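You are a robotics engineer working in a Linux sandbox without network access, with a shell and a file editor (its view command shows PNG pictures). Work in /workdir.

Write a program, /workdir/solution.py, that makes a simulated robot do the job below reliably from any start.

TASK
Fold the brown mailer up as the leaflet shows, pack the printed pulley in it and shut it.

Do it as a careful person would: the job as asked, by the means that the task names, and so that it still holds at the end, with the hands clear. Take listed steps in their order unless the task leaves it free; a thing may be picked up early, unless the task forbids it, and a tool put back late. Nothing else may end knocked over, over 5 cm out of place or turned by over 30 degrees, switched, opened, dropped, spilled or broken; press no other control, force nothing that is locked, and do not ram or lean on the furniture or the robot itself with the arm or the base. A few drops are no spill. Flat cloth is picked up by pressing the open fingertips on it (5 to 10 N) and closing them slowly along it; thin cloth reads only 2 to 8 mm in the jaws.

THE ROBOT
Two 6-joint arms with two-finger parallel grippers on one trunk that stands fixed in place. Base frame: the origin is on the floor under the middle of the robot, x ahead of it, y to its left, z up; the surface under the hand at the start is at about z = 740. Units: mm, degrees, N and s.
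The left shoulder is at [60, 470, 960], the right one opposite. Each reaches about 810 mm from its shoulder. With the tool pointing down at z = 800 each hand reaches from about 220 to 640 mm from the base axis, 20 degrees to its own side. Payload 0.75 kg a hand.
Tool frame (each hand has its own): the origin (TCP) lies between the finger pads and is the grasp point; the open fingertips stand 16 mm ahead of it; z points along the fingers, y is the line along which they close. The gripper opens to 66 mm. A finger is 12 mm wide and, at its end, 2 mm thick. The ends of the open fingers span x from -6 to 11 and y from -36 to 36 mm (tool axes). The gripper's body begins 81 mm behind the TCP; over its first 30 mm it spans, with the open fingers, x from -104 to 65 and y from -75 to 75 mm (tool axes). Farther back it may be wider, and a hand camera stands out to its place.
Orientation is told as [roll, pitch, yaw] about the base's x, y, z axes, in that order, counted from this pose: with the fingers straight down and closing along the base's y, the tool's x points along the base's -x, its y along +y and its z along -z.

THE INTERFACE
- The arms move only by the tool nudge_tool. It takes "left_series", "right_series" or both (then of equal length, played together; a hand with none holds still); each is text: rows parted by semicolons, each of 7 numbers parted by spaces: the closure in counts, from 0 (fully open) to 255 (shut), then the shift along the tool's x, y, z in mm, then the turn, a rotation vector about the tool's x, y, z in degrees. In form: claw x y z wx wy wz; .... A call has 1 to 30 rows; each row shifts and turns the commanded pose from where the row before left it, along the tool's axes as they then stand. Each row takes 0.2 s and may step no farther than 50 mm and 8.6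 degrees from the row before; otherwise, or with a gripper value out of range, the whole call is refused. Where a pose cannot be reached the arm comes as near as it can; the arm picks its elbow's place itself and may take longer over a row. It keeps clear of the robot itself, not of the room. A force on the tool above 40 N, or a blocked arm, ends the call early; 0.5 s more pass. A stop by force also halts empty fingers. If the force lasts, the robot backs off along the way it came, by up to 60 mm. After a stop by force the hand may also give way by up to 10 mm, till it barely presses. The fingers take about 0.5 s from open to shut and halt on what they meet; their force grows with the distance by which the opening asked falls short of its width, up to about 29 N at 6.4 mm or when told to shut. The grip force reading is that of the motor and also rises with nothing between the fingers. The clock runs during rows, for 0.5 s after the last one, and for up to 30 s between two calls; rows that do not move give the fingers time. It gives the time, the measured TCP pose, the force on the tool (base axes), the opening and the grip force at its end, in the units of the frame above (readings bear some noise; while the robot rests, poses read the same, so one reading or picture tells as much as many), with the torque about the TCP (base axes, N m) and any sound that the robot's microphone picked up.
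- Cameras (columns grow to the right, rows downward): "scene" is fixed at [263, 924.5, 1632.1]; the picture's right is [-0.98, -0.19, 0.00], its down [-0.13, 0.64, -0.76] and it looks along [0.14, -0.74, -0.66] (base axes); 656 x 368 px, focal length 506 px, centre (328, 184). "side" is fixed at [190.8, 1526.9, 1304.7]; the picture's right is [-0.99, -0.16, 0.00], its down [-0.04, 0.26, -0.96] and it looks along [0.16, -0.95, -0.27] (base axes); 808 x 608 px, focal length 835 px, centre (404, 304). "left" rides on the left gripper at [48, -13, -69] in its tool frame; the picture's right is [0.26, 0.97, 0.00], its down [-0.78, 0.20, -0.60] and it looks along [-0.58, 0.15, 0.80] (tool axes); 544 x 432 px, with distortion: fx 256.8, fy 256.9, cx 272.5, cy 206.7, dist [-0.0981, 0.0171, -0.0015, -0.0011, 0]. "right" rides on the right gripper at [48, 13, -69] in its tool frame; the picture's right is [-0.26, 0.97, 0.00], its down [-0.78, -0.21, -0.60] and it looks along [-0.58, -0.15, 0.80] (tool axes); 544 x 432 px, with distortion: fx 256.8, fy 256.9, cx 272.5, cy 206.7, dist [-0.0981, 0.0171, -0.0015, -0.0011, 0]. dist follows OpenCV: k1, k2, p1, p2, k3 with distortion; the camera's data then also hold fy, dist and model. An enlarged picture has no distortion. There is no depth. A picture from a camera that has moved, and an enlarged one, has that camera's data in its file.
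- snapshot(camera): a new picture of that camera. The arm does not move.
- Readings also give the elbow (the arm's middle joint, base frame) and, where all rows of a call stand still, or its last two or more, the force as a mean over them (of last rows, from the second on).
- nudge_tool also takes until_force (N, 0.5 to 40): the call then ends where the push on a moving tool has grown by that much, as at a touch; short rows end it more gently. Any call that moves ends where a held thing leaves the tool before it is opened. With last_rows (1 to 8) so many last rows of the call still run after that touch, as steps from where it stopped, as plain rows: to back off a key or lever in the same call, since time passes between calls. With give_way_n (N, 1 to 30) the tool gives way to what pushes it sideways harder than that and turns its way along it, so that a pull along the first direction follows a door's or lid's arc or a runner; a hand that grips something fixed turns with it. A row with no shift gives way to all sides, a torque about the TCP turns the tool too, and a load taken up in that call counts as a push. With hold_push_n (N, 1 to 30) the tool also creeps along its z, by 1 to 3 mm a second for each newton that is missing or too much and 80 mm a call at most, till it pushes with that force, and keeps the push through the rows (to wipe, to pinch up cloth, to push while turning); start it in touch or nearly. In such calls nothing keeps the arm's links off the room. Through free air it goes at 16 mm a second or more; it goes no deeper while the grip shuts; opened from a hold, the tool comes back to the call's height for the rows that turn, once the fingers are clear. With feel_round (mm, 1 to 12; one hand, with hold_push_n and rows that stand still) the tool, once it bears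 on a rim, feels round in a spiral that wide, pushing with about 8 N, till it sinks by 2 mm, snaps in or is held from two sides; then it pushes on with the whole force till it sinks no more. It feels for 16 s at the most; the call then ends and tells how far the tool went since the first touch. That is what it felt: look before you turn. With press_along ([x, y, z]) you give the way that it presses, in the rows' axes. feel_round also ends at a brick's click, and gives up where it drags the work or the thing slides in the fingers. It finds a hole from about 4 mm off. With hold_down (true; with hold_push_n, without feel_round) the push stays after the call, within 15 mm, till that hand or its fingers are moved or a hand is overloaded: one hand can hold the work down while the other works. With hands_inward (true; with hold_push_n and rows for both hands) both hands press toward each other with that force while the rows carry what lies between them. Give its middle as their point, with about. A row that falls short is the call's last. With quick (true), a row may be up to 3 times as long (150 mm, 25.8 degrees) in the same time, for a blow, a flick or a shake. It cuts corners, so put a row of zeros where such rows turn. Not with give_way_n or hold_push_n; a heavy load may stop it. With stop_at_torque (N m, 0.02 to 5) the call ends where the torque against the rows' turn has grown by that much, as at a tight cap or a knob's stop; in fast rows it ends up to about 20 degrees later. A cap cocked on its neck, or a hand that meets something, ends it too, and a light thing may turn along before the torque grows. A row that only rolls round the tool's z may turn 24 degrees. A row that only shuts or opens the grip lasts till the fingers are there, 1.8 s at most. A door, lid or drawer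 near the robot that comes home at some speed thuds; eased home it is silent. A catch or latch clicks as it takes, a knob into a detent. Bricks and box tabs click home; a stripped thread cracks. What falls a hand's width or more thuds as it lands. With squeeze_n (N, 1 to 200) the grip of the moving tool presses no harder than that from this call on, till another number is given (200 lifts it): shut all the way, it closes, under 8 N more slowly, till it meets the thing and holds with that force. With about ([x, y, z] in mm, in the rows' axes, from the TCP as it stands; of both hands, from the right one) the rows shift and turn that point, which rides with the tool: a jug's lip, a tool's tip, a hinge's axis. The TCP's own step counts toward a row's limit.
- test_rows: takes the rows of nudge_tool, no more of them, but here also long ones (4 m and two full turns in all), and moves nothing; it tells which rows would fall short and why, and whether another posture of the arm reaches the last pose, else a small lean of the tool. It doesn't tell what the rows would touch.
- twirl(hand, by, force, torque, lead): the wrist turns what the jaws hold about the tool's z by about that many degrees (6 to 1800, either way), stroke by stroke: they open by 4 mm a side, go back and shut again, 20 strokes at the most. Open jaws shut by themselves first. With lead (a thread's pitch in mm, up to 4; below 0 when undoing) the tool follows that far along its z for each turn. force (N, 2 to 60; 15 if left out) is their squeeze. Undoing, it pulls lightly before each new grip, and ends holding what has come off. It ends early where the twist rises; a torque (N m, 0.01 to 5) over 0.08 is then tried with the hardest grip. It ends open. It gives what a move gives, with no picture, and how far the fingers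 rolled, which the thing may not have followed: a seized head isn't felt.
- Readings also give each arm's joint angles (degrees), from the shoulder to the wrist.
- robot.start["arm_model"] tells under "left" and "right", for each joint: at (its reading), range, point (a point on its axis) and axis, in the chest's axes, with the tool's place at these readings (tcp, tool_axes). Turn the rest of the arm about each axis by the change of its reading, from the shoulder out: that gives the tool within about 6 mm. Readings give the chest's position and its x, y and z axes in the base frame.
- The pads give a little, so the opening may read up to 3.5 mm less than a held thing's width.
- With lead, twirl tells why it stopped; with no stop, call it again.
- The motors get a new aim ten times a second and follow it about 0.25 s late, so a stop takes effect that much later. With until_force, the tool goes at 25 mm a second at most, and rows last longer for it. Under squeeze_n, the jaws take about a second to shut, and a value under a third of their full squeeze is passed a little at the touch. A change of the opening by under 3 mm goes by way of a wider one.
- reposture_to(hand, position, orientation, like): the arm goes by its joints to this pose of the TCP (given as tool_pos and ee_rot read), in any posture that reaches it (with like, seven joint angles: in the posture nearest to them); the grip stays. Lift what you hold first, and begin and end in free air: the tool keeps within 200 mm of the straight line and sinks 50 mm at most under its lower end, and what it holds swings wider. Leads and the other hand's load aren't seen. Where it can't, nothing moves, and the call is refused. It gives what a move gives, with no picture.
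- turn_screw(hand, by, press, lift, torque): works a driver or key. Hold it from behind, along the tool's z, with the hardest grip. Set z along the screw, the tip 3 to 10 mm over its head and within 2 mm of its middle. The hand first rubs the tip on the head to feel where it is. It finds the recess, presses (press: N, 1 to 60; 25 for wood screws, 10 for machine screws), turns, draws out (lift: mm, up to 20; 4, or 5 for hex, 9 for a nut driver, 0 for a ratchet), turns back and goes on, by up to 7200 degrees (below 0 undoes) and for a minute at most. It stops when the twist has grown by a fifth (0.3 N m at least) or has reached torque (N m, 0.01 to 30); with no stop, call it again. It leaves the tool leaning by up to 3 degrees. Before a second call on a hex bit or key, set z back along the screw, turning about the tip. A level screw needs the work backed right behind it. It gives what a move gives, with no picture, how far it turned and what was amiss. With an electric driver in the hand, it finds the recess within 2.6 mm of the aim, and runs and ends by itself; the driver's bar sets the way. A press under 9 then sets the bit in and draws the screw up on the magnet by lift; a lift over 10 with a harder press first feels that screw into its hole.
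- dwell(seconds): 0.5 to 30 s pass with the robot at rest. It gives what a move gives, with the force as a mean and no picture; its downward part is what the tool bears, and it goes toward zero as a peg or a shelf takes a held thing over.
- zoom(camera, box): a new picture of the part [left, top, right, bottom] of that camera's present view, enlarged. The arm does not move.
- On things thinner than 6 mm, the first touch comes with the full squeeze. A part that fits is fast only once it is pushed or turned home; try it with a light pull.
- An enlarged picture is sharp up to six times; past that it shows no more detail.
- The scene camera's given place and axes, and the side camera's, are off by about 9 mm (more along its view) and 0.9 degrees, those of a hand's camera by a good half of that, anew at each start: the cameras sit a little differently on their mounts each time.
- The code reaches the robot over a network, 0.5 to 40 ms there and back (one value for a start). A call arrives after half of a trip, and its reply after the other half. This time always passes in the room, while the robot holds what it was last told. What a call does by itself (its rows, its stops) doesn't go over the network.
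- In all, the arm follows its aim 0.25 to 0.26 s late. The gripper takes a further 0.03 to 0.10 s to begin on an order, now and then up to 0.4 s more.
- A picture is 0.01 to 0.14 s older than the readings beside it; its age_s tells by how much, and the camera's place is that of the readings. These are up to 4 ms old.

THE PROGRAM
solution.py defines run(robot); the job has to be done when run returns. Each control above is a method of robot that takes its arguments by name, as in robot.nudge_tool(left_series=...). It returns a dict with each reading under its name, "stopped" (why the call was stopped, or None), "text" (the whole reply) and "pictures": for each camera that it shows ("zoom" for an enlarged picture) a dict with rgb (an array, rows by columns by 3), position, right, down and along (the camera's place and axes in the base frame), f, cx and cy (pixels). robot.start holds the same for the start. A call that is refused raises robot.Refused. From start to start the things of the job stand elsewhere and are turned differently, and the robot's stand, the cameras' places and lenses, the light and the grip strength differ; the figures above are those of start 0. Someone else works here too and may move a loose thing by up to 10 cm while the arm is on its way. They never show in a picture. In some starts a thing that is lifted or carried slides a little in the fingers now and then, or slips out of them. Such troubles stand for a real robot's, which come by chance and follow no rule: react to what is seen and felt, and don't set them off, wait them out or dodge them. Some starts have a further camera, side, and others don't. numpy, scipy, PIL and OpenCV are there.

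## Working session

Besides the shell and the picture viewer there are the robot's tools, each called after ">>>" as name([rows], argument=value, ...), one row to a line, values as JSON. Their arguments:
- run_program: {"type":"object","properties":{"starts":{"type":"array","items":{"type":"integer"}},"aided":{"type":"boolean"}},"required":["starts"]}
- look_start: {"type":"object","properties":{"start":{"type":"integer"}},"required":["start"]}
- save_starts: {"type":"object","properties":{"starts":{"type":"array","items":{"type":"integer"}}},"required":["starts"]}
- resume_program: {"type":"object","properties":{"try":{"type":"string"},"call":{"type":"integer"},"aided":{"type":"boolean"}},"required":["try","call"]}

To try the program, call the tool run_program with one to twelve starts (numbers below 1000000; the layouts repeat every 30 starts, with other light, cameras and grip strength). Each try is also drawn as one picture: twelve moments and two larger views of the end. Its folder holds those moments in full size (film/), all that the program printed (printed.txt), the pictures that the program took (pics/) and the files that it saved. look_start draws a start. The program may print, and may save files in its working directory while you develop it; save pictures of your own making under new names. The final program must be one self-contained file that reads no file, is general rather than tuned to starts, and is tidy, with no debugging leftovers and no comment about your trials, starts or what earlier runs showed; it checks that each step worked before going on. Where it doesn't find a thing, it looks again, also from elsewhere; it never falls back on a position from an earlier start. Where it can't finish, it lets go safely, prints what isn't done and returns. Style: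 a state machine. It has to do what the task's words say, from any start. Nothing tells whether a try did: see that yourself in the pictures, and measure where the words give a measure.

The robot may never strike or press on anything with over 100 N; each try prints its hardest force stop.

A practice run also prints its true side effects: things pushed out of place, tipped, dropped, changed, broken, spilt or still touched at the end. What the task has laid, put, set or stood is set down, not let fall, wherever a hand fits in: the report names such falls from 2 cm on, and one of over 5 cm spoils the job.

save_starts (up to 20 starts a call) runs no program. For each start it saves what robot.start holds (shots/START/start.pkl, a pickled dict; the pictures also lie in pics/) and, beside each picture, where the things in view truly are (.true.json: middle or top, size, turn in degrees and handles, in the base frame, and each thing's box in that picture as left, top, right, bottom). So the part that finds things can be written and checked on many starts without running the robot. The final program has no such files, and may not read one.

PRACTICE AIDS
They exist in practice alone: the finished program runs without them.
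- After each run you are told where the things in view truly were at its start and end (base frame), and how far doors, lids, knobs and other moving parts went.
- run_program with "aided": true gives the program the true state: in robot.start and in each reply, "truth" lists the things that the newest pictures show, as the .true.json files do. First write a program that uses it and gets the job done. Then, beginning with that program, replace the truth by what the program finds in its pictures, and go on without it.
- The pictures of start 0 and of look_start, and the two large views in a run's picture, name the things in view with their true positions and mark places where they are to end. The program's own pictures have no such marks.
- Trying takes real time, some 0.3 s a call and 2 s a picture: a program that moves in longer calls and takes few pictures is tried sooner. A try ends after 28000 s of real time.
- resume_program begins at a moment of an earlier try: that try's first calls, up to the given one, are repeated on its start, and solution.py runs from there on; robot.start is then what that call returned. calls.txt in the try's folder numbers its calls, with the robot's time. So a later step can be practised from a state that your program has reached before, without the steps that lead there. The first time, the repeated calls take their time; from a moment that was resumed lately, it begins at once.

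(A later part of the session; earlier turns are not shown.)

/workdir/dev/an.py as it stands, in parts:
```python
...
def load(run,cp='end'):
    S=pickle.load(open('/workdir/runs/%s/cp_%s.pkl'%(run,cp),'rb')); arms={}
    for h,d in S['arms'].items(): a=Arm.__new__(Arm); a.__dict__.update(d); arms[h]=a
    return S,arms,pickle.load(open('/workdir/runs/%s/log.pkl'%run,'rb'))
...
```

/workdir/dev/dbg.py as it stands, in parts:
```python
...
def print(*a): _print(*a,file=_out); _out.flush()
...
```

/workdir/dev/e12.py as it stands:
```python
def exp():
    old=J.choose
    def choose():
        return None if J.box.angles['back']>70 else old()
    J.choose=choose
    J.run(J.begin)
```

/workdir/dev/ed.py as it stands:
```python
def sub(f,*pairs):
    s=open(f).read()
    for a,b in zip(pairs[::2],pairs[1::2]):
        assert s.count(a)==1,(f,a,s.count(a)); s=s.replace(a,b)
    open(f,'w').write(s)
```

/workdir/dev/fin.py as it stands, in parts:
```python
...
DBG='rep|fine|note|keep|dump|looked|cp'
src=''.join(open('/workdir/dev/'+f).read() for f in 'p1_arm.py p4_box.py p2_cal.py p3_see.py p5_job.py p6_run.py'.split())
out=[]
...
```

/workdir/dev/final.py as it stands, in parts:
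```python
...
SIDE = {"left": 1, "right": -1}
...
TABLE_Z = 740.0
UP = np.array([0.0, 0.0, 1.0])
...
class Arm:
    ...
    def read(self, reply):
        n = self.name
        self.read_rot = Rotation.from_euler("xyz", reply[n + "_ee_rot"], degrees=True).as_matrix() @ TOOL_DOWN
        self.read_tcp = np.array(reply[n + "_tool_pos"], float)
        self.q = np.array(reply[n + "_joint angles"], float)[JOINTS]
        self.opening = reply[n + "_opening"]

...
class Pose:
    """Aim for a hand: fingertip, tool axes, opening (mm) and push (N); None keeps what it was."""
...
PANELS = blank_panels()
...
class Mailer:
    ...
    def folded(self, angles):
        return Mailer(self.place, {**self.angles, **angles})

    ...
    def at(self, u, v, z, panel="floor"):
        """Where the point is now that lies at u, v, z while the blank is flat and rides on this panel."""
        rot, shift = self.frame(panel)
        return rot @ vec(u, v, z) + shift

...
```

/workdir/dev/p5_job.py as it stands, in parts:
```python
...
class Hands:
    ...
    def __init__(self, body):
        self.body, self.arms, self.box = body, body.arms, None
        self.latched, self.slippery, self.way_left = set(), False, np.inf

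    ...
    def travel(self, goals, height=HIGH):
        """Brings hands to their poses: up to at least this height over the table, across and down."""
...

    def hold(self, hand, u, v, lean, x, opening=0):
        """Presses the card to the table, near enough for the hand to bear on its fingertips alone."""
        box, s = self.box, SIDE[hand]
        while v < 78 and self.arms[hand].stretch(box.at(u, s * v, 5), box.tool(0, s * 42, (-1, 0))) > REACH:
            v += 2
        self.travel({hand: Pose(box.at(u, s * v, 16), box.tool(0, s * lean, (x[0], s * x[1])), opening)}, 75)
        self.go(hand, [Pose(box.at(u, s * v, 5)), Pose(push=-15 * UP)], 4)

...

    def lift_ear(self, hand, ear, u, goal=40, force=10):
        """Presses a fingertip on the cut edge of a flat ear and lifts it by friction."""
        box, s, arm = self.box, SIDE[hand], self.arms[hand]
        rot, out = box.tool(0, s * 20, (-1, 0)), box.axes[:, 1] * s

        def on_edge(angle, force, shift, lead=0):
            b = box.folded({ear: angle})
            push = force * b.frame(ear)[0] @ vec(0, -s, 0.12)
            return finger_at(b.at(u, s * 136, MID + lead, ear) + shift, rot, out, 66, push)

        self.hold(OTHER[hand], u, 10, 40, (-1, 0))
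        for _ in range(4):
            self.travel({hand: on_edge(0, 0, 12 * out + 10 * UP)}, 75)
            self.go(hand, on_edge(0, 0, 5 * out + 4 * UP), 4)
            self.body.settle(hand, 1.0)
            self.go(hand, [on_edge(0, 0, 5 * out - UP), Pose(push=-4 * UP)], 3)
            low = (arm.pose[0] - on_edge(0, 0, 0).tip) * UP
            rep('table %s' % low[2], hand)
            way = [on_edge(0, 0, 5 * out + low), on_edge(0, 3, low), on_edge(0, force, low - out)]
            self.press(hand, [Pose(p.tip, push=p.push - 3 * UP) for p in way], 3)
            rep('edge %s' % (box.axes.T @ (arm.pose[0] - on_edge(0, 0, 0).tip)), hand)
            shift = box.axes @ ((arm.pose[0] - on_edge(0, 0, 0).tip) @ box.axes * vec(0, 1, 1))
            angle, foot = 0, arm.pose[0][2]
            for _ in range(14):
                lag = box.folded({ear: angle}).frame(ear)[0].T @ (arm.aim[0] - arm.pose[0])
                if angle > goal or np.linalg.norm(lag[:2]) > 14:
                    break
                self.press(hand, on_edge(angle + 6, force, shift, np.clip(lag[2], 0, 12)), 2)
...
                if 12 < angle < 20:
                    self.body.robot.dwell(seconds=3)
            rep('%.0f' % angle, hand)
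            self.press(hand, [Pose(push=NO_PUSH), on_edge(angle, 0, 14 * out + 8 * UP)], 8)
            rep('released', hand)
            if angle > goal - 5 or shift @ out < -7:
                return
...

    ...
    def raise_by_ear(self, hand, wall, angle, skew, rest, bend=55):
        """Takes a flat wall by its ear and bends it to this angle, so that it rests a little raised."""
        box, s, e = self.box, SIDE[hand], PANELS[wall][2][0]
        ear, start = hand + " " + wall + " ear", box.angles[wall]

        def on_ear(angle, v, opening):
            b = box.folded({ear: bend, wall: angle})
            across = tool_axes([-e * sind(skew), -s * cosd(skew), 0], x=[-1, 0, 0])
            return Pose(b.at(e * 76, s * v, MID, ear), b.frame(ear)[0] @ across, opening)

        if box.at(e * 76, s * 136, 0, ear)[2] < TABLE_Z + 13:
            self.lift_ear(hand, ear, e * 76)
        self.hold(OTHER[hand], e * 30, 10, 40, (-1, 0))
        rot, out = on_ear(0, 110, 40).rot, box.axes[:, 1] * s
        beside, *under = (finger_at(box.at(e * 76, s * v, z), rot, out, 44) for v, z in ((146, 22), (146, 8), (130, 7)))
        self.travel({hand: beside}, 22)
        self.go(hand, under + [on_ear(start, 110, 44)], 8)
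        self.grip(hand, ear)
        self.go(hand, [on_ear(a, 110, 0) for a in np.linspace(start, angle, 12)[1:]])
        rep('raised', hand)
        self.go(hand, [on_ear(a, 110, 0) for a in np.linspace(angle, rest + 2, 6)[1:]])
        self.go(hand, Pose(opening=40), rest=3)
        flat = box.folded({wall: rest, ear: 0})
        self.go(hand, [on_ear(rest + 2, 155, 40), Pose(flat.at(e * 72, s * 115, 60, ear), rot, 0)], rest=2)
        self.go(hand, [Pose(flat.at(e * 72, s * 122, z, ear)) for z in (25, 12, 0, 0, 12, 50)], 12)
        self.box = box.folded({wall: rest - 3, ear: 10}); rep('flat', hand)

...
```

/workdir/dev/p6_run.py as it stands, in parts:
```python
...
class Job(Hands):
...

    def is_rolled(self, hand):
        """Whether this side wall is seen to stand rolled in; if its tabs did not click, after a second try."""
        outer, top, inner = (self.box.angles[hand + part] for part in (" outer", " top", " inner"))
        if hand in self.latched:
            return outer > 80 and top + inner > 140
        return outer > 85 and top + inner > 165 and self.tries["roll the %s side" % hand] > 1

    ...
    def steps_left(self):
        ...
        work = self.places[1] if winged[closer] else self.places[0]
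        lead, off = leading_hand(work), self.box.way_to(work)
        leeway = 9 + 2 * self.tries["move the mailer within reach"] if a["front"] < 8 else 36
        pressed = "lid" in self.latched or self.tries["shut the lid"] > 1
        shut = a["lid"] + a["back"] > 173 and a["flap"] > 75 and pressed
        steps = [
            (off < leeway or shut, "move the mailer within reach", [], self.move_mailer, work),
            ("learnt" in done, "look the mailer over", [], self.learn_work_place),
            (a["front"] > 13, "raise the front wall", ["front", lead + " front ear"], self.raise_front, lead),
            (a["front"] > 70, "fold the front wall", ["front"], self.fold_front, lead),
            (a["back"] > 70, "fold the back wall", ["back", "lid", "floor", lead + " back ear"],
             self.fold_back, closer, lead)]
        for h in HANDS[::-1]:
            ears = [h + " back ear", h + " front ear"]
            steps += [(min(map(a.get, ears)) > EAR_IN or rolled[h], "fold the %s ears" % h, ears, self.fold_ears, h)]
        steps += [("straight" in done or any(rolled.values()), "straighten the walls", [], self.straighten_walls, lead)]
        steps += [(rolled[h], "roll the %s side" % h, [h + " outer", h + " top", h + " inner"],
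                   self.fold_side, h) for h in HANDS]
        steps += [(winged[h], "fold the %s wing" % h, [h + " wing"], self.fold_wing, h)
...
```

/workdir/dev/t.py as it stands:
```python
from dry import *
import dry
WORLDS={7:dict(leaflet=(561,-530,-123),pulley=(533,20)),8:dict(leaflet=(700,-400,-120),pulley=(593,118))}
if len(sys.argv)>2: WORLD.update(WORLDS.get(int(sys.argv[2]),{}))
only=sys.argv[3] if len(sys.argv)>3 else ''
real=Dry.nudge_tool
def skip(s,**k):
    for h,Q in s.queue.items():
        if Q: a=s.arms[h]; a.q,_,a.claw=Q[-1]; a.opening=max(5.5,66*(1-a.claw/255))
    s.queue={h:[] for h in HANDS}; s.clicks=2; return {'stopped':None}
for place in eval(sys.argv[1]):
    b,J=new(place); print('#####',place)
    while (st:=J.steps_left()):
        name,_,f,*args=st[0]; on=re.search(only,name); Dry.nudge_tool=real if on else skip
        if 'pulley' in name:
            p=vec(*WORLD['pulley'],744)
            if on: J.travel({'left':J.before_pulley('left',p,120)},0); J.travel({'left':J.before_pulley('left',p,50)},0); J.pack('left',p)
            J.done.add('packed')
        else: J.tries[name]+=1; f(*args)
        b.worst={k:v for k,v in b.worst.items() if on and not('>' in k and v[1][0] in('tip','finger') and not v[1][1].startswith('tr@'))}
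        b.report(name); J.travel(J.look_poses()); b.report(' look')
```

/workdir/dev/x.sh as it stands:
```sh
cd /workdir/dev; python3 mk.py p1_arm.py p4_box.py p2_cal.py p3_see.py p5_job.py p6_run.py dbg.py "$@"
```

```bash
cd /workdir/dev; cat > op11.py <<'E'
import glob,re,os,sys,pickle,numpy as np
for d in sorted(sum((glob.glob('/workdir/runs/'+a+'*') for a in sys.argv[1:]),[])):
    if not os.path.exists(d+'/log.pkl'): continue
    log={n:r for n,k,_,r in pickle.load(open(d+'/log.pkl','rb'))}; o=[]
    for n,h,p in re.findall(r'   flat #(\d+) (\w) \[(.*?)\]',open(d+'/out.txt').read()):
        w='front' if float(p.split()[0])<0 else 'back'; n=int(n); hh={'L':'left','R':'right'}[h]
        def ang(n,k): return next(('%.0f'%t['now'] for t in log[n].get('truth',[]) if t['name']=='brown mailer '+k),'?')
        o.append('%s%s#%d ear %s wall %s'%(h,w[0],n,','.join(ang(k,'%s %s ear'%(hh,w)) for k in range(n-4,n+1)),','.join(ang(k,w+' wall') for k in (n-1,n))))
    print(os.path.basename(d),' | '.join(o))
E
python3 op11.py 074 080 082 085
```

```text
074_start1020 Lf#126 ear 59,56,32,30,11 wall 15,14 | Lb#216 ear 57,56,31,30,12 wall 13,8
074_start121 Lf#101 ear 56,55,31,29,10 wall 24,18 | Lb#169 ear 55,55,32,29,11 wall 14,7
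074_start124 Lf#95 ear 56,56,32,30,10 wall 24,18 | Lb#144 ear 56,56,31,29,11 wall 14,10
074_start127 Rf#123 ear 57,56,32,30,10 wall 20,16 | Rb#213 ear 55,55,31,29,11 wall 14,10
074_start134 Lf#76 ear 55,55,31,29,10 wall 23,18 | Lb#124 ear 56,55,32,28,12 wall 12,9
074_start135 Lf#82 ear 56,56,33,30,10 wall 24,18 | Lb#132 ear 56,56,32,29,11 wall 14,11
074_start138 Lf#119 ear 58,56,32,30,10 wall 21,16 | Lb#186 ear 56,56,33,34,12 wall 13,9
074_start98 Lf#128 ear 56,55,31,28,10 wall 24,18 | Lb#182 ear 56,56,32,32,13 wall 11,7
080_start150 Lf#87 ear 56,55,31,30,10 wall 23,18 | Lb#164 ear 56,55,31,28,12 wall 11,9
080_start151 Lf#73 ear 55,55,30,29,10 wall 22,17 | Lb#119 ear 55,55,31,29,11 wall 13,9
080_start152 Lf#74 ear 55,55,32,29,11 wall 24,18 | Lb#122 ear 55,55,31,29,11 wall 12,9
080_start153 Lf#82 ear 57,55,32,30,10 wall 19,16 | Lb#146 ear 55,55,32,31,12 wall 13,9
080_start156 Lf#84 ear 56,55,31,29,10 wall 23,18 | Lb#133 ear 56,55,31,29,11 wall 13,9
080_start159 Lf#72 ear 56,55,32,29,10 wall 24,18 | Lb#121 ear 56,56,32,29,11 wall 15,11
080_start160 Lf#76 ear 55,55,31,28,11 wall 24,18 | Lb#124 ear 55,55,31,29,10 wall 15,10
080_start161 Lf#83 ear 55,55,30,29,10 wall 24,18 | Lb#131 ear 56,55,31,29,11 wall 12,9
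080_start162 Lf#74 ear 56,55,32,30,10 wall 23,18 | Lb#124 ear 55,55,32,29,11 wall 15,10
080_start163 Lf#74 ear 55,55,31,29,10 wall 24,18 | Lb#121 ear 55,55,31,28,11 wall 13,9
082_start187 Rf#234 ear 59,55,31,29,29 wall 16,16 | Rb#365 ear 55,55,30,29,10 wall 14,10
085_start1020 Lf#87 ear 55,55,30,29,10 wall 22,17 | Lb#181 ear 49,51,34,34,34 wall 12,12
085_start121 Lf#88 ear 55,55,31,29,10 wall 24,18 | Lb#140 ear 53,53,28,28,28 wall 12,10
085_start127 Rf#86 ear 56,55,30,29,10 wall 20,16 | Rb#135 ear 54,54,30,29,11 wall 14,10
085_start138 Lf#131 ear 54,54,28,28,10 wall 21,17 | Lb#186 ear 53,53,28,28,11 wall 14,9
085_start187 Rf#86 ear 56,55,31,29,10 wall 22,17 | Rb#136 ear 54,55,31,29,11 wall 15,10
085_start4240 Lf#78 ear 55,55,31,29,10 wall 22,17 | Lb#141 ear 48,48,23,23,23 wall 11,11 | Lb#168 ear 54,55,32,29,10 wall 16,11
085_start777019 Lf#74 ear 55,55,29,29,10 wall 23,17 | Lb#132 ear 52,52,29,28,10 wall 14,9
085_start98 Lf#99 ear 54,55,30,28,10 wall 24,18 | Lb#151 ear 55,55,38,38,15 wall 13,9
```

```bash
cd /workdir/dev; python3 - <<'E'
from ed import sub
sub('p5_job.py','''x, opening=0):
        """Presses the card to the table, near''','''x, opening=0, force=15):
        """Presses the card to the table, near''',
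"[Pose(box.at(u, s * v, 5)), Pose(push=-15 * UP)], 4)","[Pose(box.at(u, s * v, 5)), Pose(push=-force * UP)], 4)",
"        self.latched, self.slippery, self.way_left = set(), False, np.inf","        self.latched, self.lifted, self.slippery, self.way_left = set(), None, False, np.inf",
'''    def lift_ear(self, hand, ear, u, goal=40, force=10):
        """Presses a fingertip on the cut edge of a flat ear and lifts it by friction."""
        box, s, arm = self.box, SIDE[hand], self.arms[hand]
''','''    def lift_ear(self, hand, wall, goal=40, force=8.5):
        """Presses a fingertip on the cut edge of a flat wall's ear and lifts it by friction."""
        box, s, arm = self.box, SIDE[hand], self.arms[hand]
        ear, u = hand + " " + wall + " ear", 76 * PANELS[wall][2][0]
''',
'''u, 10, 40, (-1, 0))
        for _ in range(4):''','''u, 10, 40, (-1, 0), force=21)
        for _ in range(4):''',
"np.linalg.norm(lag[:2]) > 14","np.linalg.norm(lag[:2]) > 12",
'''            if angle > goal - 5 or shift @ out < -7:
                return
''','''            if angle > goal - 5 or shift @ out < -9:
                self.box, self.lifted = box.folded({ear: 18}), ear
                return
''',
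'''        if box.at(e * 76, s * 136, 0, ear)[2] < TABLE_Z + 13:
            self.lift_ear(hand, ear, e * 76)
''','''        self.lifted = None
''',
"self.travel({hand: beside}, 22)","self.travel({hand: beside}, 75)",
"s * 122, z, ear)","s * 119, z, ear)")
sub('p6_run.py','''            (a["front"] > 13, "raise''','''            (a["front"] > 13 or self.is_lifted(lead, "front"), "lift a front ear", [lead + " front ear"],
             self.lift_ear, lead, "front"),
            (a["front"] > 13, "raise''',
'''            (a["back"] > 70, "fold the back wall",''','''            (a["back"] >= 25 or self.is_lifted(lead, "back"), "lift a back ear", [lead + " back ear"],
             self.lift_ear, lead, "back"),
            (a["back"] > 70, "fold the back wall",''',
'''    def is_rolled(self, hand):''','''    def is_lifted(self, hand, wall):
        """Whether this ear was felt to come up, or is seen to leave room for a finger under it."""
        ear = hand + " " + wall + " ear"
        end = self.box.at(76 * PANELS[wall][2][0], 136 * SIDE[hand], 0, ear)
        return ear == self.lifted or end[2] > TABLE_Z + 13

    def is_rolled(self, hand):''')
E
sed -n '/def lift_ear/,/def raise_front/p' p5_job.py; python3 t.py "[(352,-175,-1)]" 7 'front|back'; python3 t.py "[(364,-20,-5),(348,-20,-5),(364,-20,5)]" 0 'front|back'; sed -n '/^def find_mailer/,/^def /p' p3_see.py
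```

```text
    def lift_ear(self, hand, wall, goal=40, force=8.5):
        """Presses a fingertip on the cut edge of a flat wall's ear and lifts it by friction."""
        box, s, arm = self.box, SIDE[hand], self.arms[hand]
        ear, u = hand + " " + wall + " ear", 76 * PANELS[wall][2][0]
        rot, out = box.tool(0, s * 20, (-1, 0)), box.axes[:, 1] * s

        def on_edge(angle, force, shift, lead=0):
            b = box.folded({ear: angle})
            push = force * b.frame(ear)[0] @ vec(0, -s, 0.12)
            return finger_at(b.at(u, s * 136, MID + lead, ear) + shift, rot, out, 66, push)

        self.hold(OTHER[hand], u, 10, 40, (-1, 0), force=21)
        for _ in range(4):
            self.travel({hand: on_edge(0, 0, 12 * out + 10 * UP)}, 75)
            self.go(hand, on_edge(0, 0, 5 * out + 4 * UP), 4)
            self.body.settle(hand, 1.0)
            self.go(hand, [on_edge(0, 0, 5 * out - UP), Pose(push=-4 * UP)], 3)
            low = (arm.pose[0] - on_edge(0, 0, 0).tip) * UP
            rep('table %s' % low[2], hand)
            way = [on_edge(0, 0, 5 * out + low), on_edge(0, 3, low), on_edge(0, force, low - out)]
            self.press(hand, [Pose(p.tip, push=p.push - 3 * UP) for p in way], 3)
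            rep('edge %s' % (box.axes.T @ (arm.pose[0] - on_edge(0, 0, 0).tip)), hand)
            shift = box.axes @ ((arm.pose[0] - on_edge(0, 0, 0).tip) @ box.axes * vec(0, 1, 1))
            angle, foot = 0, arm.pose[0][2]
            for _ in range(14):
                lag = box.folded({ear: angle}).frame(ear)[0].T @ (arm.aim[0] - arm.pose[0])
                if angle > goal or np.linalg.norm(lag[:2]) > 12:
                    break
                self.press(hand, on_edge(angle + 6, force, shift, np.clip(lag[2], 0, 12)), 2)
                angle = np.degrees(np.arcsin(np.clip((arm.pose[0][2] - foot) / 51, 0, 1)))
                if 12 < angle < 20:
                    self.body.robot.dwell(seconds=3)
            rep('%.0f' % angle, hand)
            self.press(hand, [Pose(push=NO_PUSH), on_edge(angle, 0, 14 * out + 8 * UP)], 8)
            rep('released', hand)
            if angle > goal - 5 or shift @ out < -9:
                self.box, self.lifted = box.folded({ear: 18}), ear
                return
        raise Trouble("the %s did not come up" % ear)

    def grip(self, hand, what):
        """Shuts the fingers and checks that card is between them."""
        self.go(hand, Pose(opening=0), rest=3)
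        rep('grip %g' % self.arms[hand].opening, hand)
        if not 1 < self.arms[hand].opening < 6:
            raise Trouble("the %s is not in the grip" % what)

    def raise_by_ear(self, hand, wall, angle, skew, rest, bend=55):
        """Takes a flat wall by its ear and bends it to this angle, so that it rests a little raised."""
        box, s, e = self.box, SIDE[hand], PANELS[wall][2][0]
        ear, start = hand + " " + wall + " ear", box.angles[wall]

        def on_ear(angle, v, opening):
            b = box.folded({ear: bend, wall: angle})
            across = tool_axes([-e * sind(skew), -s * cosd(skew), 0], x=[-1, 0, 0])
            return Pose(b.at(e * 76, s * v, MID, ear), b.frame(ear)[0] @ across, opening)

        self.lifted = None
        self.hold(OTHER[hand], e * 30, 10, 40, (-1, 0))
        rot, out = on_ear(0, 110, 40).rot, box.axes[:, 1] * s
        beside, *under = (finger_at(box.at(e * 76, s * v, z), rot, out, 44) for v, z in ((146, 22), (146, 8), (130, 7)))
        self.travel({hand: beside}, 75)
        self.go(hand, under + [on_ear(start, 110, 44)], 8)
        self.grip(hand, ear)
        self.go(hand, [on_ear(a, 110, 0) for a in np.linspace(start, angle, 12)[1:]])
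        rep('raised', hand)
        self.go(hand, [on_ear(a, 110, 0) for a in np.linspace(angle, rest + 2, 6)[1:]])
        self.go(hand, Pose(opening=40), rest=3)
        flat = box.folded({wall: rest, ear: 0})
        self.go(hand, [on_ear(rest + 2, 155, 40), Pose(flat.at(e * 72, s * 115, 60, ear), rot, 0)], rest=2)
        self.go(hand, [Pose(flat.at(e * 72, s * 119, z, ear)) for z in (25, 12, 0, 0, 12, 50)], 12)
        self.box = box.folded({wall: rest - 3, ear: 10}); rep('flat', hand)

    def raise_front(self, hand):
##### (352, -175, -1)
raise the front wall | stand 7 r cam tr@raise_by_ear:193
fold the front wall | stand 12 r rail tr@fold_front:221
fold the back wall | leanl -9 [61]; leaflet -4 r mount raise_by_ear:194
##### (364, -20, -5)
##### (348, -20, -5)
raise the front wall | speed -30 l raise_by_ear:196
fold the back wall | stand 11 r rail fold_back:260
##### (364, -20, 5)
def find_mailer(views, expected, doubted, locked):
    """The mailer as the pictures show it, and the share of its outline that fits."""
    raised = [n for n in NAMES if expected.frame(n)[0][2, 2] < cosd(3) and n not in doubted + locked]
    found = []
    for attempt in range(4):
        box = search_place(views, found[-1][0] if attempt > 1 else expected) if attempt else expected
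        box = refine_mailer(views, box, raised)[0]
        for _ in range(2):
            box, share = refine_mailer(views, search_folds(views, box, doubted), raised + doubted)
            if share > 0.93 and np.linalg.norm(box.place - expected.place) < 3:
                break
        found.append((box, share))
        if share > 0.88:
            break
    return max(found, key=lambda f: f[1])


PULLEY_RADIUS, PULLEY_HEIGHT, TRAY_FLOOR = 24.0, 24.0, 4.0


def hull_middle(px):
```

```bash
cd /workdir/dev; sh x.sh e12.py
```

```text
(no output)
```

>>> run_program(starts=[1020,138,4240,187,121,153], aided=true)

```text
start 1020: the program ran to its end; ended at 453 s after 199 calls; force stops 0; side effects: none; picture: runs/086_start1020/film.png
truly, at the start (base frame, mm): brown mailer middle [392.0, -29.0, 741.0], turned -110.0 degrees; printed pulley middle [548.0, 286.0, 756.0], turned 83.0 degrees; brown mailer inside top [396.0, -30.0, 743.0], turned -110.0 degrees; brown mailer right outer wall middle [352.0, -137.0, 741.0], turned to -0.0 degrees (shut 90.0, open 0.0); brown mailer right back ear middle [428.0, -158.0, 741.0], turned to 0.0 degrees (shut 90.0, open 0.0); brown mailer right wall top middle [342.0, -165.0, 741.0], turned to 0.0 degrees (shut 90.0, open 0.0); brown mailer back wall middle [468.0, -57.0, 741.0], turned to -0.0 degrees (shut 90.0, open 0.0); brown mailer right inner wall middle [331.0, -192.0, 741.0], turned to 0.0 degrees (shut 90.0, open 0.0); brown mailer right front ear middle [280.0, -103.0, 741.0], turned to -0.0 degrees (shut 90.0, open 0.0); brown mailer right lid wing middle [509.0, -175.0, 741.0], turned to 0.0 degrees (shut 90.0, open 0.0); brown mailer front wall middle [317.0, -1.0, 741.0], turned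 to 0.0 degrees (shut 90.0, open 0.0); brown mailer lid middle [541.0, -84.0, 741.0], turned to -0.0 degrees (shut 90.0, open 0.0); brown mailer left back ear middle [504.0, 45.0, 741.0], turned to 0.0 degrees (shut 90.0, open 0.0); brown mailer left outer wall middle [432.0, 79.0, 741.0], turned to -0.0 degrees (shut 90.0, open 0.0); brown mailer tuck flap middle [612.0, -110.0, 741.0], turned to -0.0 degrees (shut 90.0, open 0.0); brown mailer left lid wing middle [576.0, 6.0, 741.0], turned to 0.0 degrees (shut 90.0, open 0.0)
truly, at the end (base frame, mm): brown mailer middle [373.0, -22.0, 742.0], turned -96.0 degrees; printed pulley middle [548.0, 286.0, 756.0], turned 83.0 degrees; brown mailer inside top [377.0, -22.0, 743.0], turned -96.0 degrees; brown mailer tuck flap middle [429.0, -28.0, 922.0], turned to -0.0 degrees (shut 90.0, open 0.0); brown mailer right lid wing middle [419.0, -124.0, 848.0], turned to 0.6 degrees (shut 90.0, open 0.0); brown mailer right front ear middle [304.0, -123.0, 766.0], turned to -0.5 degrees (shut 90.0, open 0.0); brown mailer lid middle [430.0, -28.0, 847.0], turned to 3.9 degrees (shut 90.0, open 0.0); brown mailer left lid wing middle [440.0, 67.0, 848.0], turned to 0.1 degrees (shut 90.0, open 0.0); brown mailer left front ear middle [327.0, 92.0, 767.0], turned to -2.9 degrees (shut 90.0, open 0.0); brown mailer front wall middle [316.0, -15.0, 768.0], turned to 83.2 degrees (shut 90.0, open 0.0); brown mailer right outer wall middle [360.0, -136.0, 742.0], turned to 0.1 degrees (shut 90.0, open 0.0); brown mailer right wall top middle [357.0, -166.0, 742.0], turned to 0.1 degrees (shut 90.0, open 0.0); brown mailer right back ear middle [420.0, -136.0, 766.0], turned to -10.5 degrees (shut 90.0, open 0.0); brown mailer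 left inner wall middle [392.0, 151.0, 742.0], turned to 0.8 degrees (shut 90.0, open 0.0); brown mailer right inner wall middle [353.0, -195.0, 742.0], turned to -0.0 degrees (shut 90.0, open 0.0); brown mailer left wall top middle [389.0, 122.0, 742.0], turned to -0.7 degrees (shut 90.0, open 0.0)
truly, parts that move: brown mailer right outer wall turns from 90 (shut) to 0 (open) degrees: -0 at the start, -0 to 0.6 on the way, 0.1 at the end; brown mailer right back ear turns from 90 (shut) to 0 (open) degrees: 0 at the start, -23.2 to 0.8 on the way, -10.5 at the end; brown mailer right wall top turns from 90 (shut) to 0 (open) degrees: 0 at the start, 0 to 0.1 on the way, 0.1 at the end; brown mailer back wall turns from 90 (shut) to 0 (open) degrees: -0 at the start, -0.1 to 86.3 on the way, 86.3 at the end; brown mailer right inner wall turns from 90 (shut) to 0 (open) degrees: 0 at the start, 0 to 0 on the way, -0 at the end; brown mailer right front ear turns from 90 (shut) to 0 (open) degrees: -0 at the start, -14.8 to -0 on the way, -0.5 at the end; brown mailer right lid wing turns from 90 (shut) to 0 (open) degrees: 0 at the start, -8 to 8.1 on the way, 0.6 at the end; brown mailer front wall turns from 90 (shut) to 0 (open) degrees: 0 at the start, 0 to 141.8 on the way, 83.2 at the end

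start 138: the program ran to its end; ended at 471 s after 212 calls; force stops 0; side effects: none; picture: runs/086_start138/film.png
truly, at the start (base frame, mm): brown mailer middle [300.0, -10.0, 741.0], turned -106.0 degrees; printed pulley middle [296.0, 298.0, 756.0], turned 68.0 degrees; brown mailer inside top [304.0, -11.0, 743.0], turned -106.0 degrees; order tray middle [296.0, 298.0, 745.0], turned 68.0 degrees; brown mailer left inner wall middle [348.0, 157.0, 741.0], turned to 0.0 degrees (shut 90.0, open 0.0); brown mailer left wall top middle [340.0, 129.0, 741.0], turned to 0.0 degrees (shut 90.0, open 0.0); brown mailer front wall middle [223.0, 12.0, 741.0], turned to 0.0 degrees (shut 90.0, open 0.0); brown mailer left back ear middle [406.0, 72.0, 741.0], turned to 0.0 degrees (shut 90.0, open 0.0); brown mailer left outer wall middle [332.0, 100.0, 741.0], turned to -0.0 degrees (shut 90.0, open 0.0); brown mailer back wall middle [378.0, -33.0, 741.0], turned to -0.0 degrees (shut 90.0, open 0.0); brown mailer right outer wall middle [268.0, -121.0, 741.0], turned to -0.0 degrees (shut 90.0, open 0.0); brown mailer right front ear middle [194.0, -93.0, 741.0], turned to -0.0 degrees (shut 90.0, open 0.0); brown mailer right wall top middle [260.0, -149.0, 741.0], turned to 0.0 degrees (shut 90.0, open 0.0); brown mailer right back ear middle [346.0, -136.0, 741.0], turned to 0.0 degrees (shut 90.0, open 0.0); brown mailer left lid wing middle [481.0, 38.0, 741.0], turned to 0.0 degrees (shut 90.0, open 0.0); brown mailer left front ear middle [254.0, 116.0, 741.0], turned to -0.0 degrees (shut 90.0, open 0.0)
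truly, at the end (base frame, mm): brown mailer middle [375.0, -33.0, 742.0], turned -98.0 degrees; printed pulley middle [296.0, 298.0, 756.0], turned 68.0 degrees; brown mailer inside top [379.0, -33.0, 743.0], turned -98.0 degrees; brown mailer tuck flap middle [434.0, -41.0, 922.0], turned to -0.0 degrees (shut 90.0, open 0.0); brown mailer right lid wing middle [419.0, -136.0, 848.0], turned to 0.6 degrees (shut 90.0, open 0.0); brown mailer right front ear middle [303.0, -132.0, 766.0], turned to -0.9 degrees (shut 90.0, open 0.0); brown mailer left lid wing middle [446.0, 55.0, 848.0], turned to 0.3 degrees (shut 90.0, open 0.0); brown mailer lid middle [433.0, -41.0, 847.0], turned to 3.3 degrees (shut 90.0, open 0.0); brown mailer left front ear middle [332.0, 83.0, 766.0], turned to -3.0 degrees (shut 90.0, open 0.0); brown mailer front wall middle [318.0, -25.0, 767.0], turned to 81.5 degrees (shut 90.0, open 0.0); brown mailer right outer wall middle [359.0, -146.0, 741.0], turned to 0.0 degrees (shut 90.0, open 0.0); brown mailer right wall top middle [355.0, -176.0, 742.0], turned to 0.4 degrees (shut 90.0, open 0.0); brown mailer left inner wall middle [399.0, 140.0, 742.0], turned to 0.7 degrees (shut 90.0, open 0.0); brown mailer right inner wall middle [351.0, -205.0, 742.0], turned to -0.0 degrees (shut 90.0, open 0.0); brown mailer right back ear middle [422.0, -148.0, 766.0], turned to -17.2 degrees (shut 90.0, open 0.0); brown mailer left wall top middle [395.0, 111.0, 742.0], turned to -0.7 degrees (shut 90.0, open 0.0)
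truly, parts that move: brown mailer left inner wall turns from 90 (shut) to 0 (open) degrees: 0 at the start, 0 to 1.2 on the way, 0.7 at the end; brown mailer left wall top turns from 90 (shut) to 0 (open) degrees: 0 at the start, -1 to 1.1 on the way, -0.7 at the end; brown mailer front wall turns from 90 (shut) to 0 (open) degrees: 0 at the start, 0 to 140.7 on the way, 81.5 at the end; brown mailer left back ear turns from 90 (shut) to 0 (open) degrees: 0 at the start, -36 to 80 on the way, -4.6 at the end; brown mailer left outer wall turns from 90 (shut) to 0 (open) degrees: -0 at the start, -0.9 to 0.2 on the way, 0 at the end; brown mailer back wall turns from 90 (shut) to 0 (open) degrees: -0 at the start, -0.1 to 86.1 on the way, 86.1 at the end; brown mailer right outer wall turns from 90 (shut) to 0 (open) degrees: -0 at the start, -0 to 0.6 on the way, 0 at the end; brown mailer right front ear turns from 90 (shut) to 0 (open) degrees: -0 at the start, -12.5 to 0.1 on the way, -0.9 at the end

start 4240: the program ran to its end; ended at 462 s after 195 calls; force stops 0; side effects: none; picture: runs/086_start4240/film.png
truly, at the start (base frame, mm): brown mailer middle [298.0, 44.0, 741.0], turned -87.0 degrees; printed pulley middle [494.0, 281.0, 756.0], turned 41.0 degrees; brown mailer inside top [302.0, 45.0, 743.0], turned -87.0 degrees; brown mailer left inner wall middle [288.0, 218.0, 741.0], turned to 0.0 degrees (shut 90.0, open 0.0); brown mailer left wall top middle [290.0, 189.0, 741.0], turned to 0.0 degrees (shut 90.0, open 0.0); brown mailer left back ear middle [371.0, 157.0, 741.0], turned to 0.0 degrees (shut 90.0, open 0.0); brown mailer left outer wall middle [292.0, 159.0, 741.0], turned to -0.0 degrees (shut 90.0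, open 0.0); order tray middle [494.0, 281.0, 745.0], turned 41.0 degrees; brown mailer left lid wing middle [453.0, 150.0, 741.0], turned to 0.0 degrees (shut 90.0, open 0.0); brown mailer right outer wall middle [305.0, -71.0, 741.0], turned to -0.0 degrees (shut 90.0, open 0.0); brown mailer left front ear middle [213.0, 148.0, 741.0], turned to -0.0 degrees (shut 90.0, open 0.0); brown mailer right front ear middle [226.0, -69.0, 741.0], turned to -0.0 degrees (shut 90.0, open 0.0); brown mailer right wall top middle [307.0, -100.0, 741.0], turned to 0.0 degrees (shut 90.0, open 0.0); brown mailer front wall middle [218.0, 40.0, 741.0], turned to -0.0 degrees (shut 90.0, open 0.0); brown mailer right inner wall middle [309.0, -130.0, 741.0], turned to 0.0 degrees (shut 90.0, open 0.0); brown mailer right back ear middle [384.0, -59.0, 741.0], turned to 0.0 degrees (shut 90.0, open 0.0)
truly, at the end (base frame, mm): brown mailer middle [354.0, -23.0, 742.0], turned -93.0 degrees; printed pulley middle [494.0, 281.0, 756.0], turned 41.0 degrees; brown mailer inside top [358.0, -23.0, 743.0], turned -93.0 degrees; brown mailer tuck flap middle [415.0, -26.0, 922.0], turned to -0.0 degrees (shut 90.0, open 0.0); brown mailer right lid wing middle [409.0, -122.0, 848.0], turned to 0.7 degrees (shut 90.0, open 0.0); brown mailer right front ear middle [289.0, -128.0, 766.0], turned to -4.4 degrees (shut 90.0, open 0.0); brown mailer left lid wing middle [419.0, 70.0, 848.0], turned to 0.1 degrees (shut 90.0, open 0.0); brown mailer lid middle [414.0, -26.0, 847.0], turned to 4.7 degrees (shut 90.0, open 0.0); brown mailer left front ear middle [301.0, 89.0, 766.0], turned to -3.0 degrees (shut 90.0, open 0.0); brown mailer front wall middle [297.0, -20.0, 768.0], turned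 to 82.5 degrees (shut 90.0, open 0.0); brown mailer right outer wall middle [348.0, -137.0, 742.0], turned to 0.0 degrees (shut 90.0, open 0.0); brown mailer right wall top middle [346.0, -167.0, 742.0], turned to 0.1 degrees (shut 90.0, open 0.0); brown mailer left inner wall middle [363.0, 151.0, 741.0], turned to 0.9 degrees (shut 90.0, open 0.0); brown mailer right back ear middle [409.0, -134.0, 766.0], turned to -11.2 degrees (shut 90.0, open 0.0); brown mailer right inner wall middle [345.0, -196.0, 742.0], turned to -0.0 degrees (shut 90.0, open 0.0); brown mailer left wall top middle [362.0, 122.0, 742.0], turned to -0.9 degrees (shut 90.0, open 0.0)
truly, parts that move: brown mailer left inner wall turns from 90 (shut) to 0 (open) degrees: 0 at the start, 0 to 1.3 on the way, 0.9 at the end; brown mailer left wall top turns from 90 (shut) to 0 (open) degrees: 0 at the start, -1.1 to 2.7 on the way, -0.9 at the end; brown mailer left back ear turns from 90 (shut) to 0 (open) degrees: 0 at the start, -25.3 to 55.4 on the way, -3.3 at the end; brown mailer left outer wall turns from 90 (shut) to 0 (open) degrees: -0 at the start, -3.2 to 0.6 on the way, 0 at the end; brown mailer left lid wing turns from 90 (shut) to 0 (open) degrees: 0 at the start, 0 to 0.2 on the way, 0.1 at the end; brown mailer right outer wall turns from 90 (shut) to 0 (open) degrees: -0 at the start, -0 to 1 on the way, 0 at the end; brown mailer left front ear turns from 90 (shut) to 0 (open) degrees: -0 at the start, -18.4 to 55.9 on the way, -3 at the end; brown mailer right front ear turns from 90 (shut) to 0 (open) degrees: -0 at the start, -16.5 to -0 on the way, -4.4 at the end

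start 187: the program ran to its end; ended at 425 s after 172 calls; force stops 0; side effects: none; picture: runs/086_start187/film.png
truly, at the start (base frame, mm): brown mailer middle [300.0, -136.0, 741.0], turned -117.0 degrees; printed pulley middle [533.0, 20.0, 756.0], turned 121.0 degrees; brown mailer inside top [304.0, -137.0, 743.0], turned -117.0 degrees; mailer leaflet middle [561.0, -530.0, 873.0], turned -123.0 degrees; brown mailer right lid wing middle [400.0, -294.0, 741.0], turned to 0.0 degrees (shut 90.0, open 0.0); brown mailer tuck flap middle [510.0, -241.0, 741.0], turned to -0.0 degrees (shut 90.0, open 0.0); brown mailer right back ear middle [322.0, -268.0, 741.0], turned to 0.0 degrees (shut 90.0, open 0.0); brown mailer lid middle [443.0, -207.0, 741.0], turned to -0.0 degrees (shut 90.0, open 0.0); brown mailer back wall middle [372.0, -172.0, 741.0], turned to -0.0 degrees (shut 90.0, open 0.0); brown mailer right wall top middle [235.0, -265.0, 741.0], turned to 0.0 degrees (shut 90.0, open 0.0); brown mailer right inner wall middle [222.0, -291.0, 741.0], turned to 0.0 degrees (shut 90.0, open 0.0); brown mailer right outer wall middle [249.0, -238.0, 741.0], turned to -0.0 degrees (shut 90.0, open 0.0); brown mailer left lid wing middle [487.0, -122.0, 741.0], turned to 0.0 degrees (shut 90.0, open 0.0); brown mailer left back ear middle [420.0, -74.0, 741.0], turned to 0.0 degrees (shut 90.0, open 0.0); brown mailer right front ear middle [181.0, -197.0, 741.0], turned to -0.0 degrees (shut 90.0, open 0.0)
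truly, at the end (base frame, mm): brown mailer middle [357.0, -170.0, 742.0], turned -89.0 degrees; printed pulley middle [535.0, 34.0, 756.0], turned 119.0 degrees; brown mailer inside top [361.0, -170.0, 743.0], turned -89.0 degrees; brown mailer tuck flap middle [411.0, -168.0, 922.0], turned to 0.0 degrees (shut 90.0, open 0.0); brown mailer right lid wing middle [414.0, -265.0, 848.0], turned to 0.8 degrees (shut 90.0, open 0.0); brown mailer left lid wing middle [410.0, -72.0, 848.0], turned to -1.0 degrees (shut 90.0, open 0.0); brown mailer right front ear middle [301.0, -279.0, 766.0], turned to -2.9 degrees (shut 90.0, open 0.0); brown mailer lid middle [412.0, -168.0, 847.0], turned to 3.8 degrees (shut 90.0, open 0.0); brown mailer left front ear middle [294.0, -63.0, 766.0], turned to -6.2 degrees (shut 90.0, open 0.0); brown mailer front wall middle [299.0, -171.0, 767.0], turned to 82.4 degrees (shut 90.0, open 0.0); brown mailer left inner wall middle [352.0, 4.0, 741.0], turned to 0.4 degrees (shut 90.0, open 0.0); brown mailer right outer wall middle [359.0, -285.0, 742.0], turned to 0.2 degrees (shut 90.0, open 0.0); brown mailer right wall top middle [360.0, -315.0, 742.0], turned to 0.9 degrees (shut 90.0, open 0.0); brown mailer right back ear middle [416.0, -277.0, 767.0], turned to -3.3 degrees (shut 90.0, open 0.0); brown mailer left wall top middle [353.0, -25.0, 742.0], turned to -0.5 degrees (shut 90.0, open 0.0); brown mailer right inner wall middle [361.0, -344.0, 742.0], turned to -0.0 degrees (shut 90.0, open 0.0)
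truly, parts that move: brown mailer right lid wing turns from 90 (shut) to 0 (open) degrees: 0 at the start, -10.9 to 6.7 on the way, 0.8 at the end; brown mailer tuck flap turns from 90 (shut) to 0 (open) degrees: -0 at the start, -0 to -0 on the way, 0 at the end; brown mailer right back ear turns from 90 (shut) to 0 (open) degrees: 0 at the start, -25.8 to 56 on the way, -3.3 at the end; brown mailer lid turns from 90 (shut) to 0 (open) degrees: -0 at the start, -1.2 to 19.8 on the way, 3.8 at the end; brown mailer back wall turns from 90 (shut) to 0 (open) degrees: -0 at the start, -0 to 87.8 on the way, 87.4 at the end; brown mailer right wall top turns from 90 (shut) to 0 (open) degrees: 0 at the start, 0 to 1.4 on the way, 0.9 at the end; brown mailer right inner wall turns from 90 (shut) to 0 (open) degrees: 0 at the start, 0 to 0 on the way, -0 at the end; brown mailer right outer wall turns from 90 (shut) to 0 (open) degrees: -0 at the start, -1.6 to 0.3 on the way, 0.2 at the end

start 121: the program ran to its end; ended at 429 s after 179 calls; force stops 0; side effects: none; picture: runs/086_start121/film.png
truly, at the start (base frame, mm): brown mailer middle [393.0, 18.0, 741.0], turned -96.0 degrees; printed pulley middle [562.0, 301.0, 756.0], turned 72.0 degrees; brown mailer inside top [397.0, 17.0, 743.0], turned -96.0 degrees; order tray middle [562.0, 301.0, 745.0], turned 72.0 degrees; brown mailer right front ear middle [304.0, -83.0, 741.0], turned to -0.0 degrees (shut 90.0, open 0.0); brown mailer right outer wall middle [382.0, -97.0, 741.0], turned to -0.0 degrees (shut 90.0, open 0.0); brown mailer right wall top middle [379.0, -127.0, 741.0], turned to 0.0 degrees (shut 90.0, open 0.0); brown mailer right inner wall middle [376.0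, -156.0, 741.0], turned to 0.0 degrees (shut 90.0, open 0.0); brown mailer left inner wall middle [410.0, 191.0, 741.0], turned to 0.0 degrees (shut 90.0, open 0.0); brown mailer front wall middle [313.0, 25.0, 741.0], turned to 0.0 degrees (shut 90.0, open 0.0); brown mailer right back ear middle [461.0, -98.0, 741.0], turned to 0.0 degrees (shut 90.0, open 0.0); brown mailer left wall top middle [407.0, 162.0, 741.0], turned to 0.0 degrees (shut 90.0, open 0.0); brown mailer back wall middle [473.0, 10.0, 741.0], turned to -0.0 degrees (shut 90.0, open 0.0); brown mailer left outer wall middle [404.0, 132.0, 741.0], turned to -0.0 degrees (shut 90.0, open 0.0); brown mailer left back ear middle [482.0, 118.0, 741.0], turned to 0.0 degrees (shut 90.0, open 0.0); brown mailer right lid wing middle [543.0, -94.0, 741.0], turned to 0.0 degrees (shut 90.0, open 0.0)
truly, at the end (base frame, mm): brown mailer middle [381.0, -11.0, 742.0], turned -96.0 degrees; printed pulley middle [562.0, 301.0, 756.0], turned 72.0 degrees; brown mailer inside top [385.0, -12.0, 743.0], turned -96.0 degrees; brown mailer tuck flap middle [434.0, -17.0, 922.0], turned to -0.0 degrees (shut 90.0, open 0.0); brown mailer right lid wing middle [425.0, -113.0, 848.0], turned to 0.4 degrees (shut 90.0, open 0.0); brown mailer right front ear middle [312.0, -113.0, 766.0], turned to -0.5 degrees (shut 90.0, open 0.0); brown mailer left lid wing middle [446.0, 78.0, 848.0], turned to 0.2 degrees (shut 90.0, open 0.0); brown mailer left front ear middle [335.0, 103.0, 767.0], turned to -1.0 degrees (shut 90.0, open 0.0); brown mailer lid middle [436.0, -17.0, 847.0], turned to 3.5 degrees (shut 90.0, open 0.0); brown mailer front wall middle [324.0, -5.0, 768.0], turned to 81.9 degrees (shut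 90.0, open 0.0); brown mailer left inner wall middle [400.0, 162.0, 741.0], turned to 1.1 degrees (shut 90.0, open 0.0); brown mailer right outer wall middle [369.0, -125.0, 742.0], turned to 0.1 degrees (shut 90.0, open 0.0); brown mailer right wall top middle [366.0, -155.0, 742.0], turned to 0.1 degrees (shut 90.0, open 0.0); brown mailer left wall top middle [397.0, 133.0, 742.0], turned to -1.0 degrees (shut 90.0, open 0.0); brown mailer right inner wall middle [362.0, -184.0, 742.0], turned to -0.0 degrees (shut 90.0, open 0.0); brown mailer right back ear middle [429.0, -125.0, 766.0], turned to -12.4 degrees (shut 90.0, open 0.0)
truly, parts that move: brown mailer right front ear turns from 90 (shut) to 0 (open) degrees: -0 at the start, -9.2 to -0 on the way, -0.5 at the end; brown mailer right outer wall turns from 90 (shut) to 0 (open) degrees: -0 at the start, -0 to 0.7 on the way, 0.1 at the end; brown mailer right wall top turns from 90 (shut) to 0 (open) degrees: 0 at the start, 0 to 0.1 on the way, 0.1 at the end; brown mailer right inner wall turns from 90 (shut) to 0 (open) degrees: 0 at the start, 0 to 0 on the way, -0 at the end; brown mailer left inner wall turns from 90 (shut) to 0 (open) degrees: 0 at the start, 0 to 1.4 on the way, 1.1 at the end; brown mailer front wall turns from 90 (shut) to 0 (open) degrees: 0 at the start, 0 to 139.1 on the way, 81.9 at the end; brown mailer right back ear turns from 90 (shut) to 0 (open) degrees: 0 at the start, -26.3 to 0.8 on the way, -12.4 at the end; brown mailer left wall top turns from 90 (shut) to 0 (open) degrees: 0 at the start, -1.1 to 1.3 on the way, -1 at the end

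start 153: the program ran to its end; ended at 410 s after 160 calls; force stops 0; side effects: none; picture: runs/086_start153/film.png
truly, at the start (base frame, mm): brown mailer middle [394.0, -90.0, 741.0], turned -95.0 degrees; printed pulley middle [688.0, 227.0, 756.0], turned 58.0 degrees; brown mailer inside top [398.0, -91.0, 743.0], turned -95.0 degrees; brown mailer front wall middle [314.0, -84.0, 741.0], turned to 0.0 degrees (shut 90.0, open 0.0); brown mailer right front ear middle [306.0, -192.0, 741.0], turned to -0.0 degrees (shut 90.0, open 0.0); brown mailer right outer wall middle [384.0, -205.0, 741.0], turned to -0.0 degrees (shut 90.0, open 0.0); brown mailer right wall top middle [382.0, -235.0, 741.0], turned to 0.0 degrees (shut 90.0, open 0.0); brown mailer right inner wall middle [379.0, -264.0, 741.0], turned to 0.0 degrees (shut 90.0, open 0.0); brown mailer back wall middle [475.0, -97.0, 741.0], turned to -0.0 degrees (shut 90.0, open 0.0); brown mailer right back ear middle [464.0, -205.0, 741.0], turned to 0.0 degrees (shut 90.0, open 0.0); brown mailer left front ear middle [325.0, 24.0, 741.0], turned to -0.0 degrees (shut 90.0, open 0.0); brown mailer left outer wall middle [404.0, 24.0, 741.0], turned to -0.0 degrees (shut 90.0, open 0.0); brown mailer left wall top middle [407.0, 54.0, 741.0], turned to 0.0 degrees (shut 90.0, open 0.0); brown mailer left back ear middle [482.0, 11.0, 741.0], turned to 0.0 degrees (shut 90.0, open 0.0); brown mailer lid middle [553.0, -104.0, 741.0], turned to -0.0 degrees (shut 90.0, open 0.0); brown mailer right lid wing middle [546.0, -200.0, 741.0], turned to 0.0 degrees (shut 90.0, open 0.0)
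truly, at the end (base frame, mm): brown mailer middle [382.0, -27.0, 742.0], turned -95.0 degrees; printed pulley middle [688.0, 227.0, 756.0], turned 58.0 degrees; brown mailer inside top [386.0, -28.0, 743.0], turned -95.0 degrees; brown mailer tuck flap middle [441.0, -33.0, 922.0], turned to -0.0 degrees (shut 90.0, open 0.0); brown mailer right lid wing middle [431.0, -129.0, 848.0], turned to 0.5 degrees (shut 90.0, open 0.0); brown mailer right front ear middle [313.0, -129.0, 766.0], turned to -6.4 degrees (shut 90.0, open 0.0); brown mailer lid middle [440.0, -33.0, 847.0], turned to 3.9 degrees (shut 90.0, open 0.0); brown mailer left lid wing middle [449.0, 63.0, 848.0], turned to 0.1 degrees (shut 90.0, open 0.0); brown mailer left front ear middle [335.0, 86.0, 766.0], turned to -3.1 degrees (shut 90.0, open 0.0); brown mailer front wall middle [326.0, -22.0, 768.0], turned to 84.6 degrees (shut 90.0, open 0.0); brown mailer right outer wall middle [371.0, -142.0, 742.0], turned to 0.0 degrees (shut 90.0, open 0.0); brown mailer left inner wall middle [399.0, 146.0, 742.0], turned to 0.7 degrees (shut 90.0, open 0.0); brown mailer right wall top middle [368.0, -171.0, 742.0], turned to 0.1 degrees (shut 90.0, open 0.0); brown mailer right back ear middle [432.0, -141.0, 766.0], turned to -11.6 degrees (shut 90.0, open 0.0); brown mailer right inner wall middle [366.0, -201.0, 742.0], turned to -0.0 degrees (shut 90.0, open 0.0); brown mailer left wall top middle [396.0, 117.0, 742.0], turned to -0.8 degrees (shut 90.0, open 0.0)
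truly, parts that move: brown mailer front wall turns from 90 (shut) to 0 (open) degrees: 0 at the start, 0 to 142.5 on the way, 84.6 at the end; brown mailer right front ear turns from 90 (shut) to 0 (open) degrees: -0 at the start, -17.8 to -0 on the way, -6.4 at the end; brown mailer right outer wall turns from 90 (shut) to 0 (open) degrees: -0 at the start, -0 to 0.6 on the way, 0 at the end; brown mailer right wall top turns from 90 (shut) to 0 (open) degrees: 0 at the start, 0 to 0.1 on the way, 0.1 at the end; brown mailer right inner wall turns from 90 (shut) to 0 (open) degrees: 0 at the start, 0 to 0 on the way, -0 at the end; brown mailer back wall turns from 90 (shut) to 0 (open) degrees: -0 at the start, -0 to 85.8 on the way, 85.8 at the end; brown mailer right back ear turns from 90 (shut) to 0 (open) degrees: 0 at the start, -24.9 to 0.8 on the way, -11.6 at the end; brown mailer left front ear turns from 90 (shut) to 0 (open) degrees: -0 at the start, -19.4 to 56 on the way, -3.1 at the end
```

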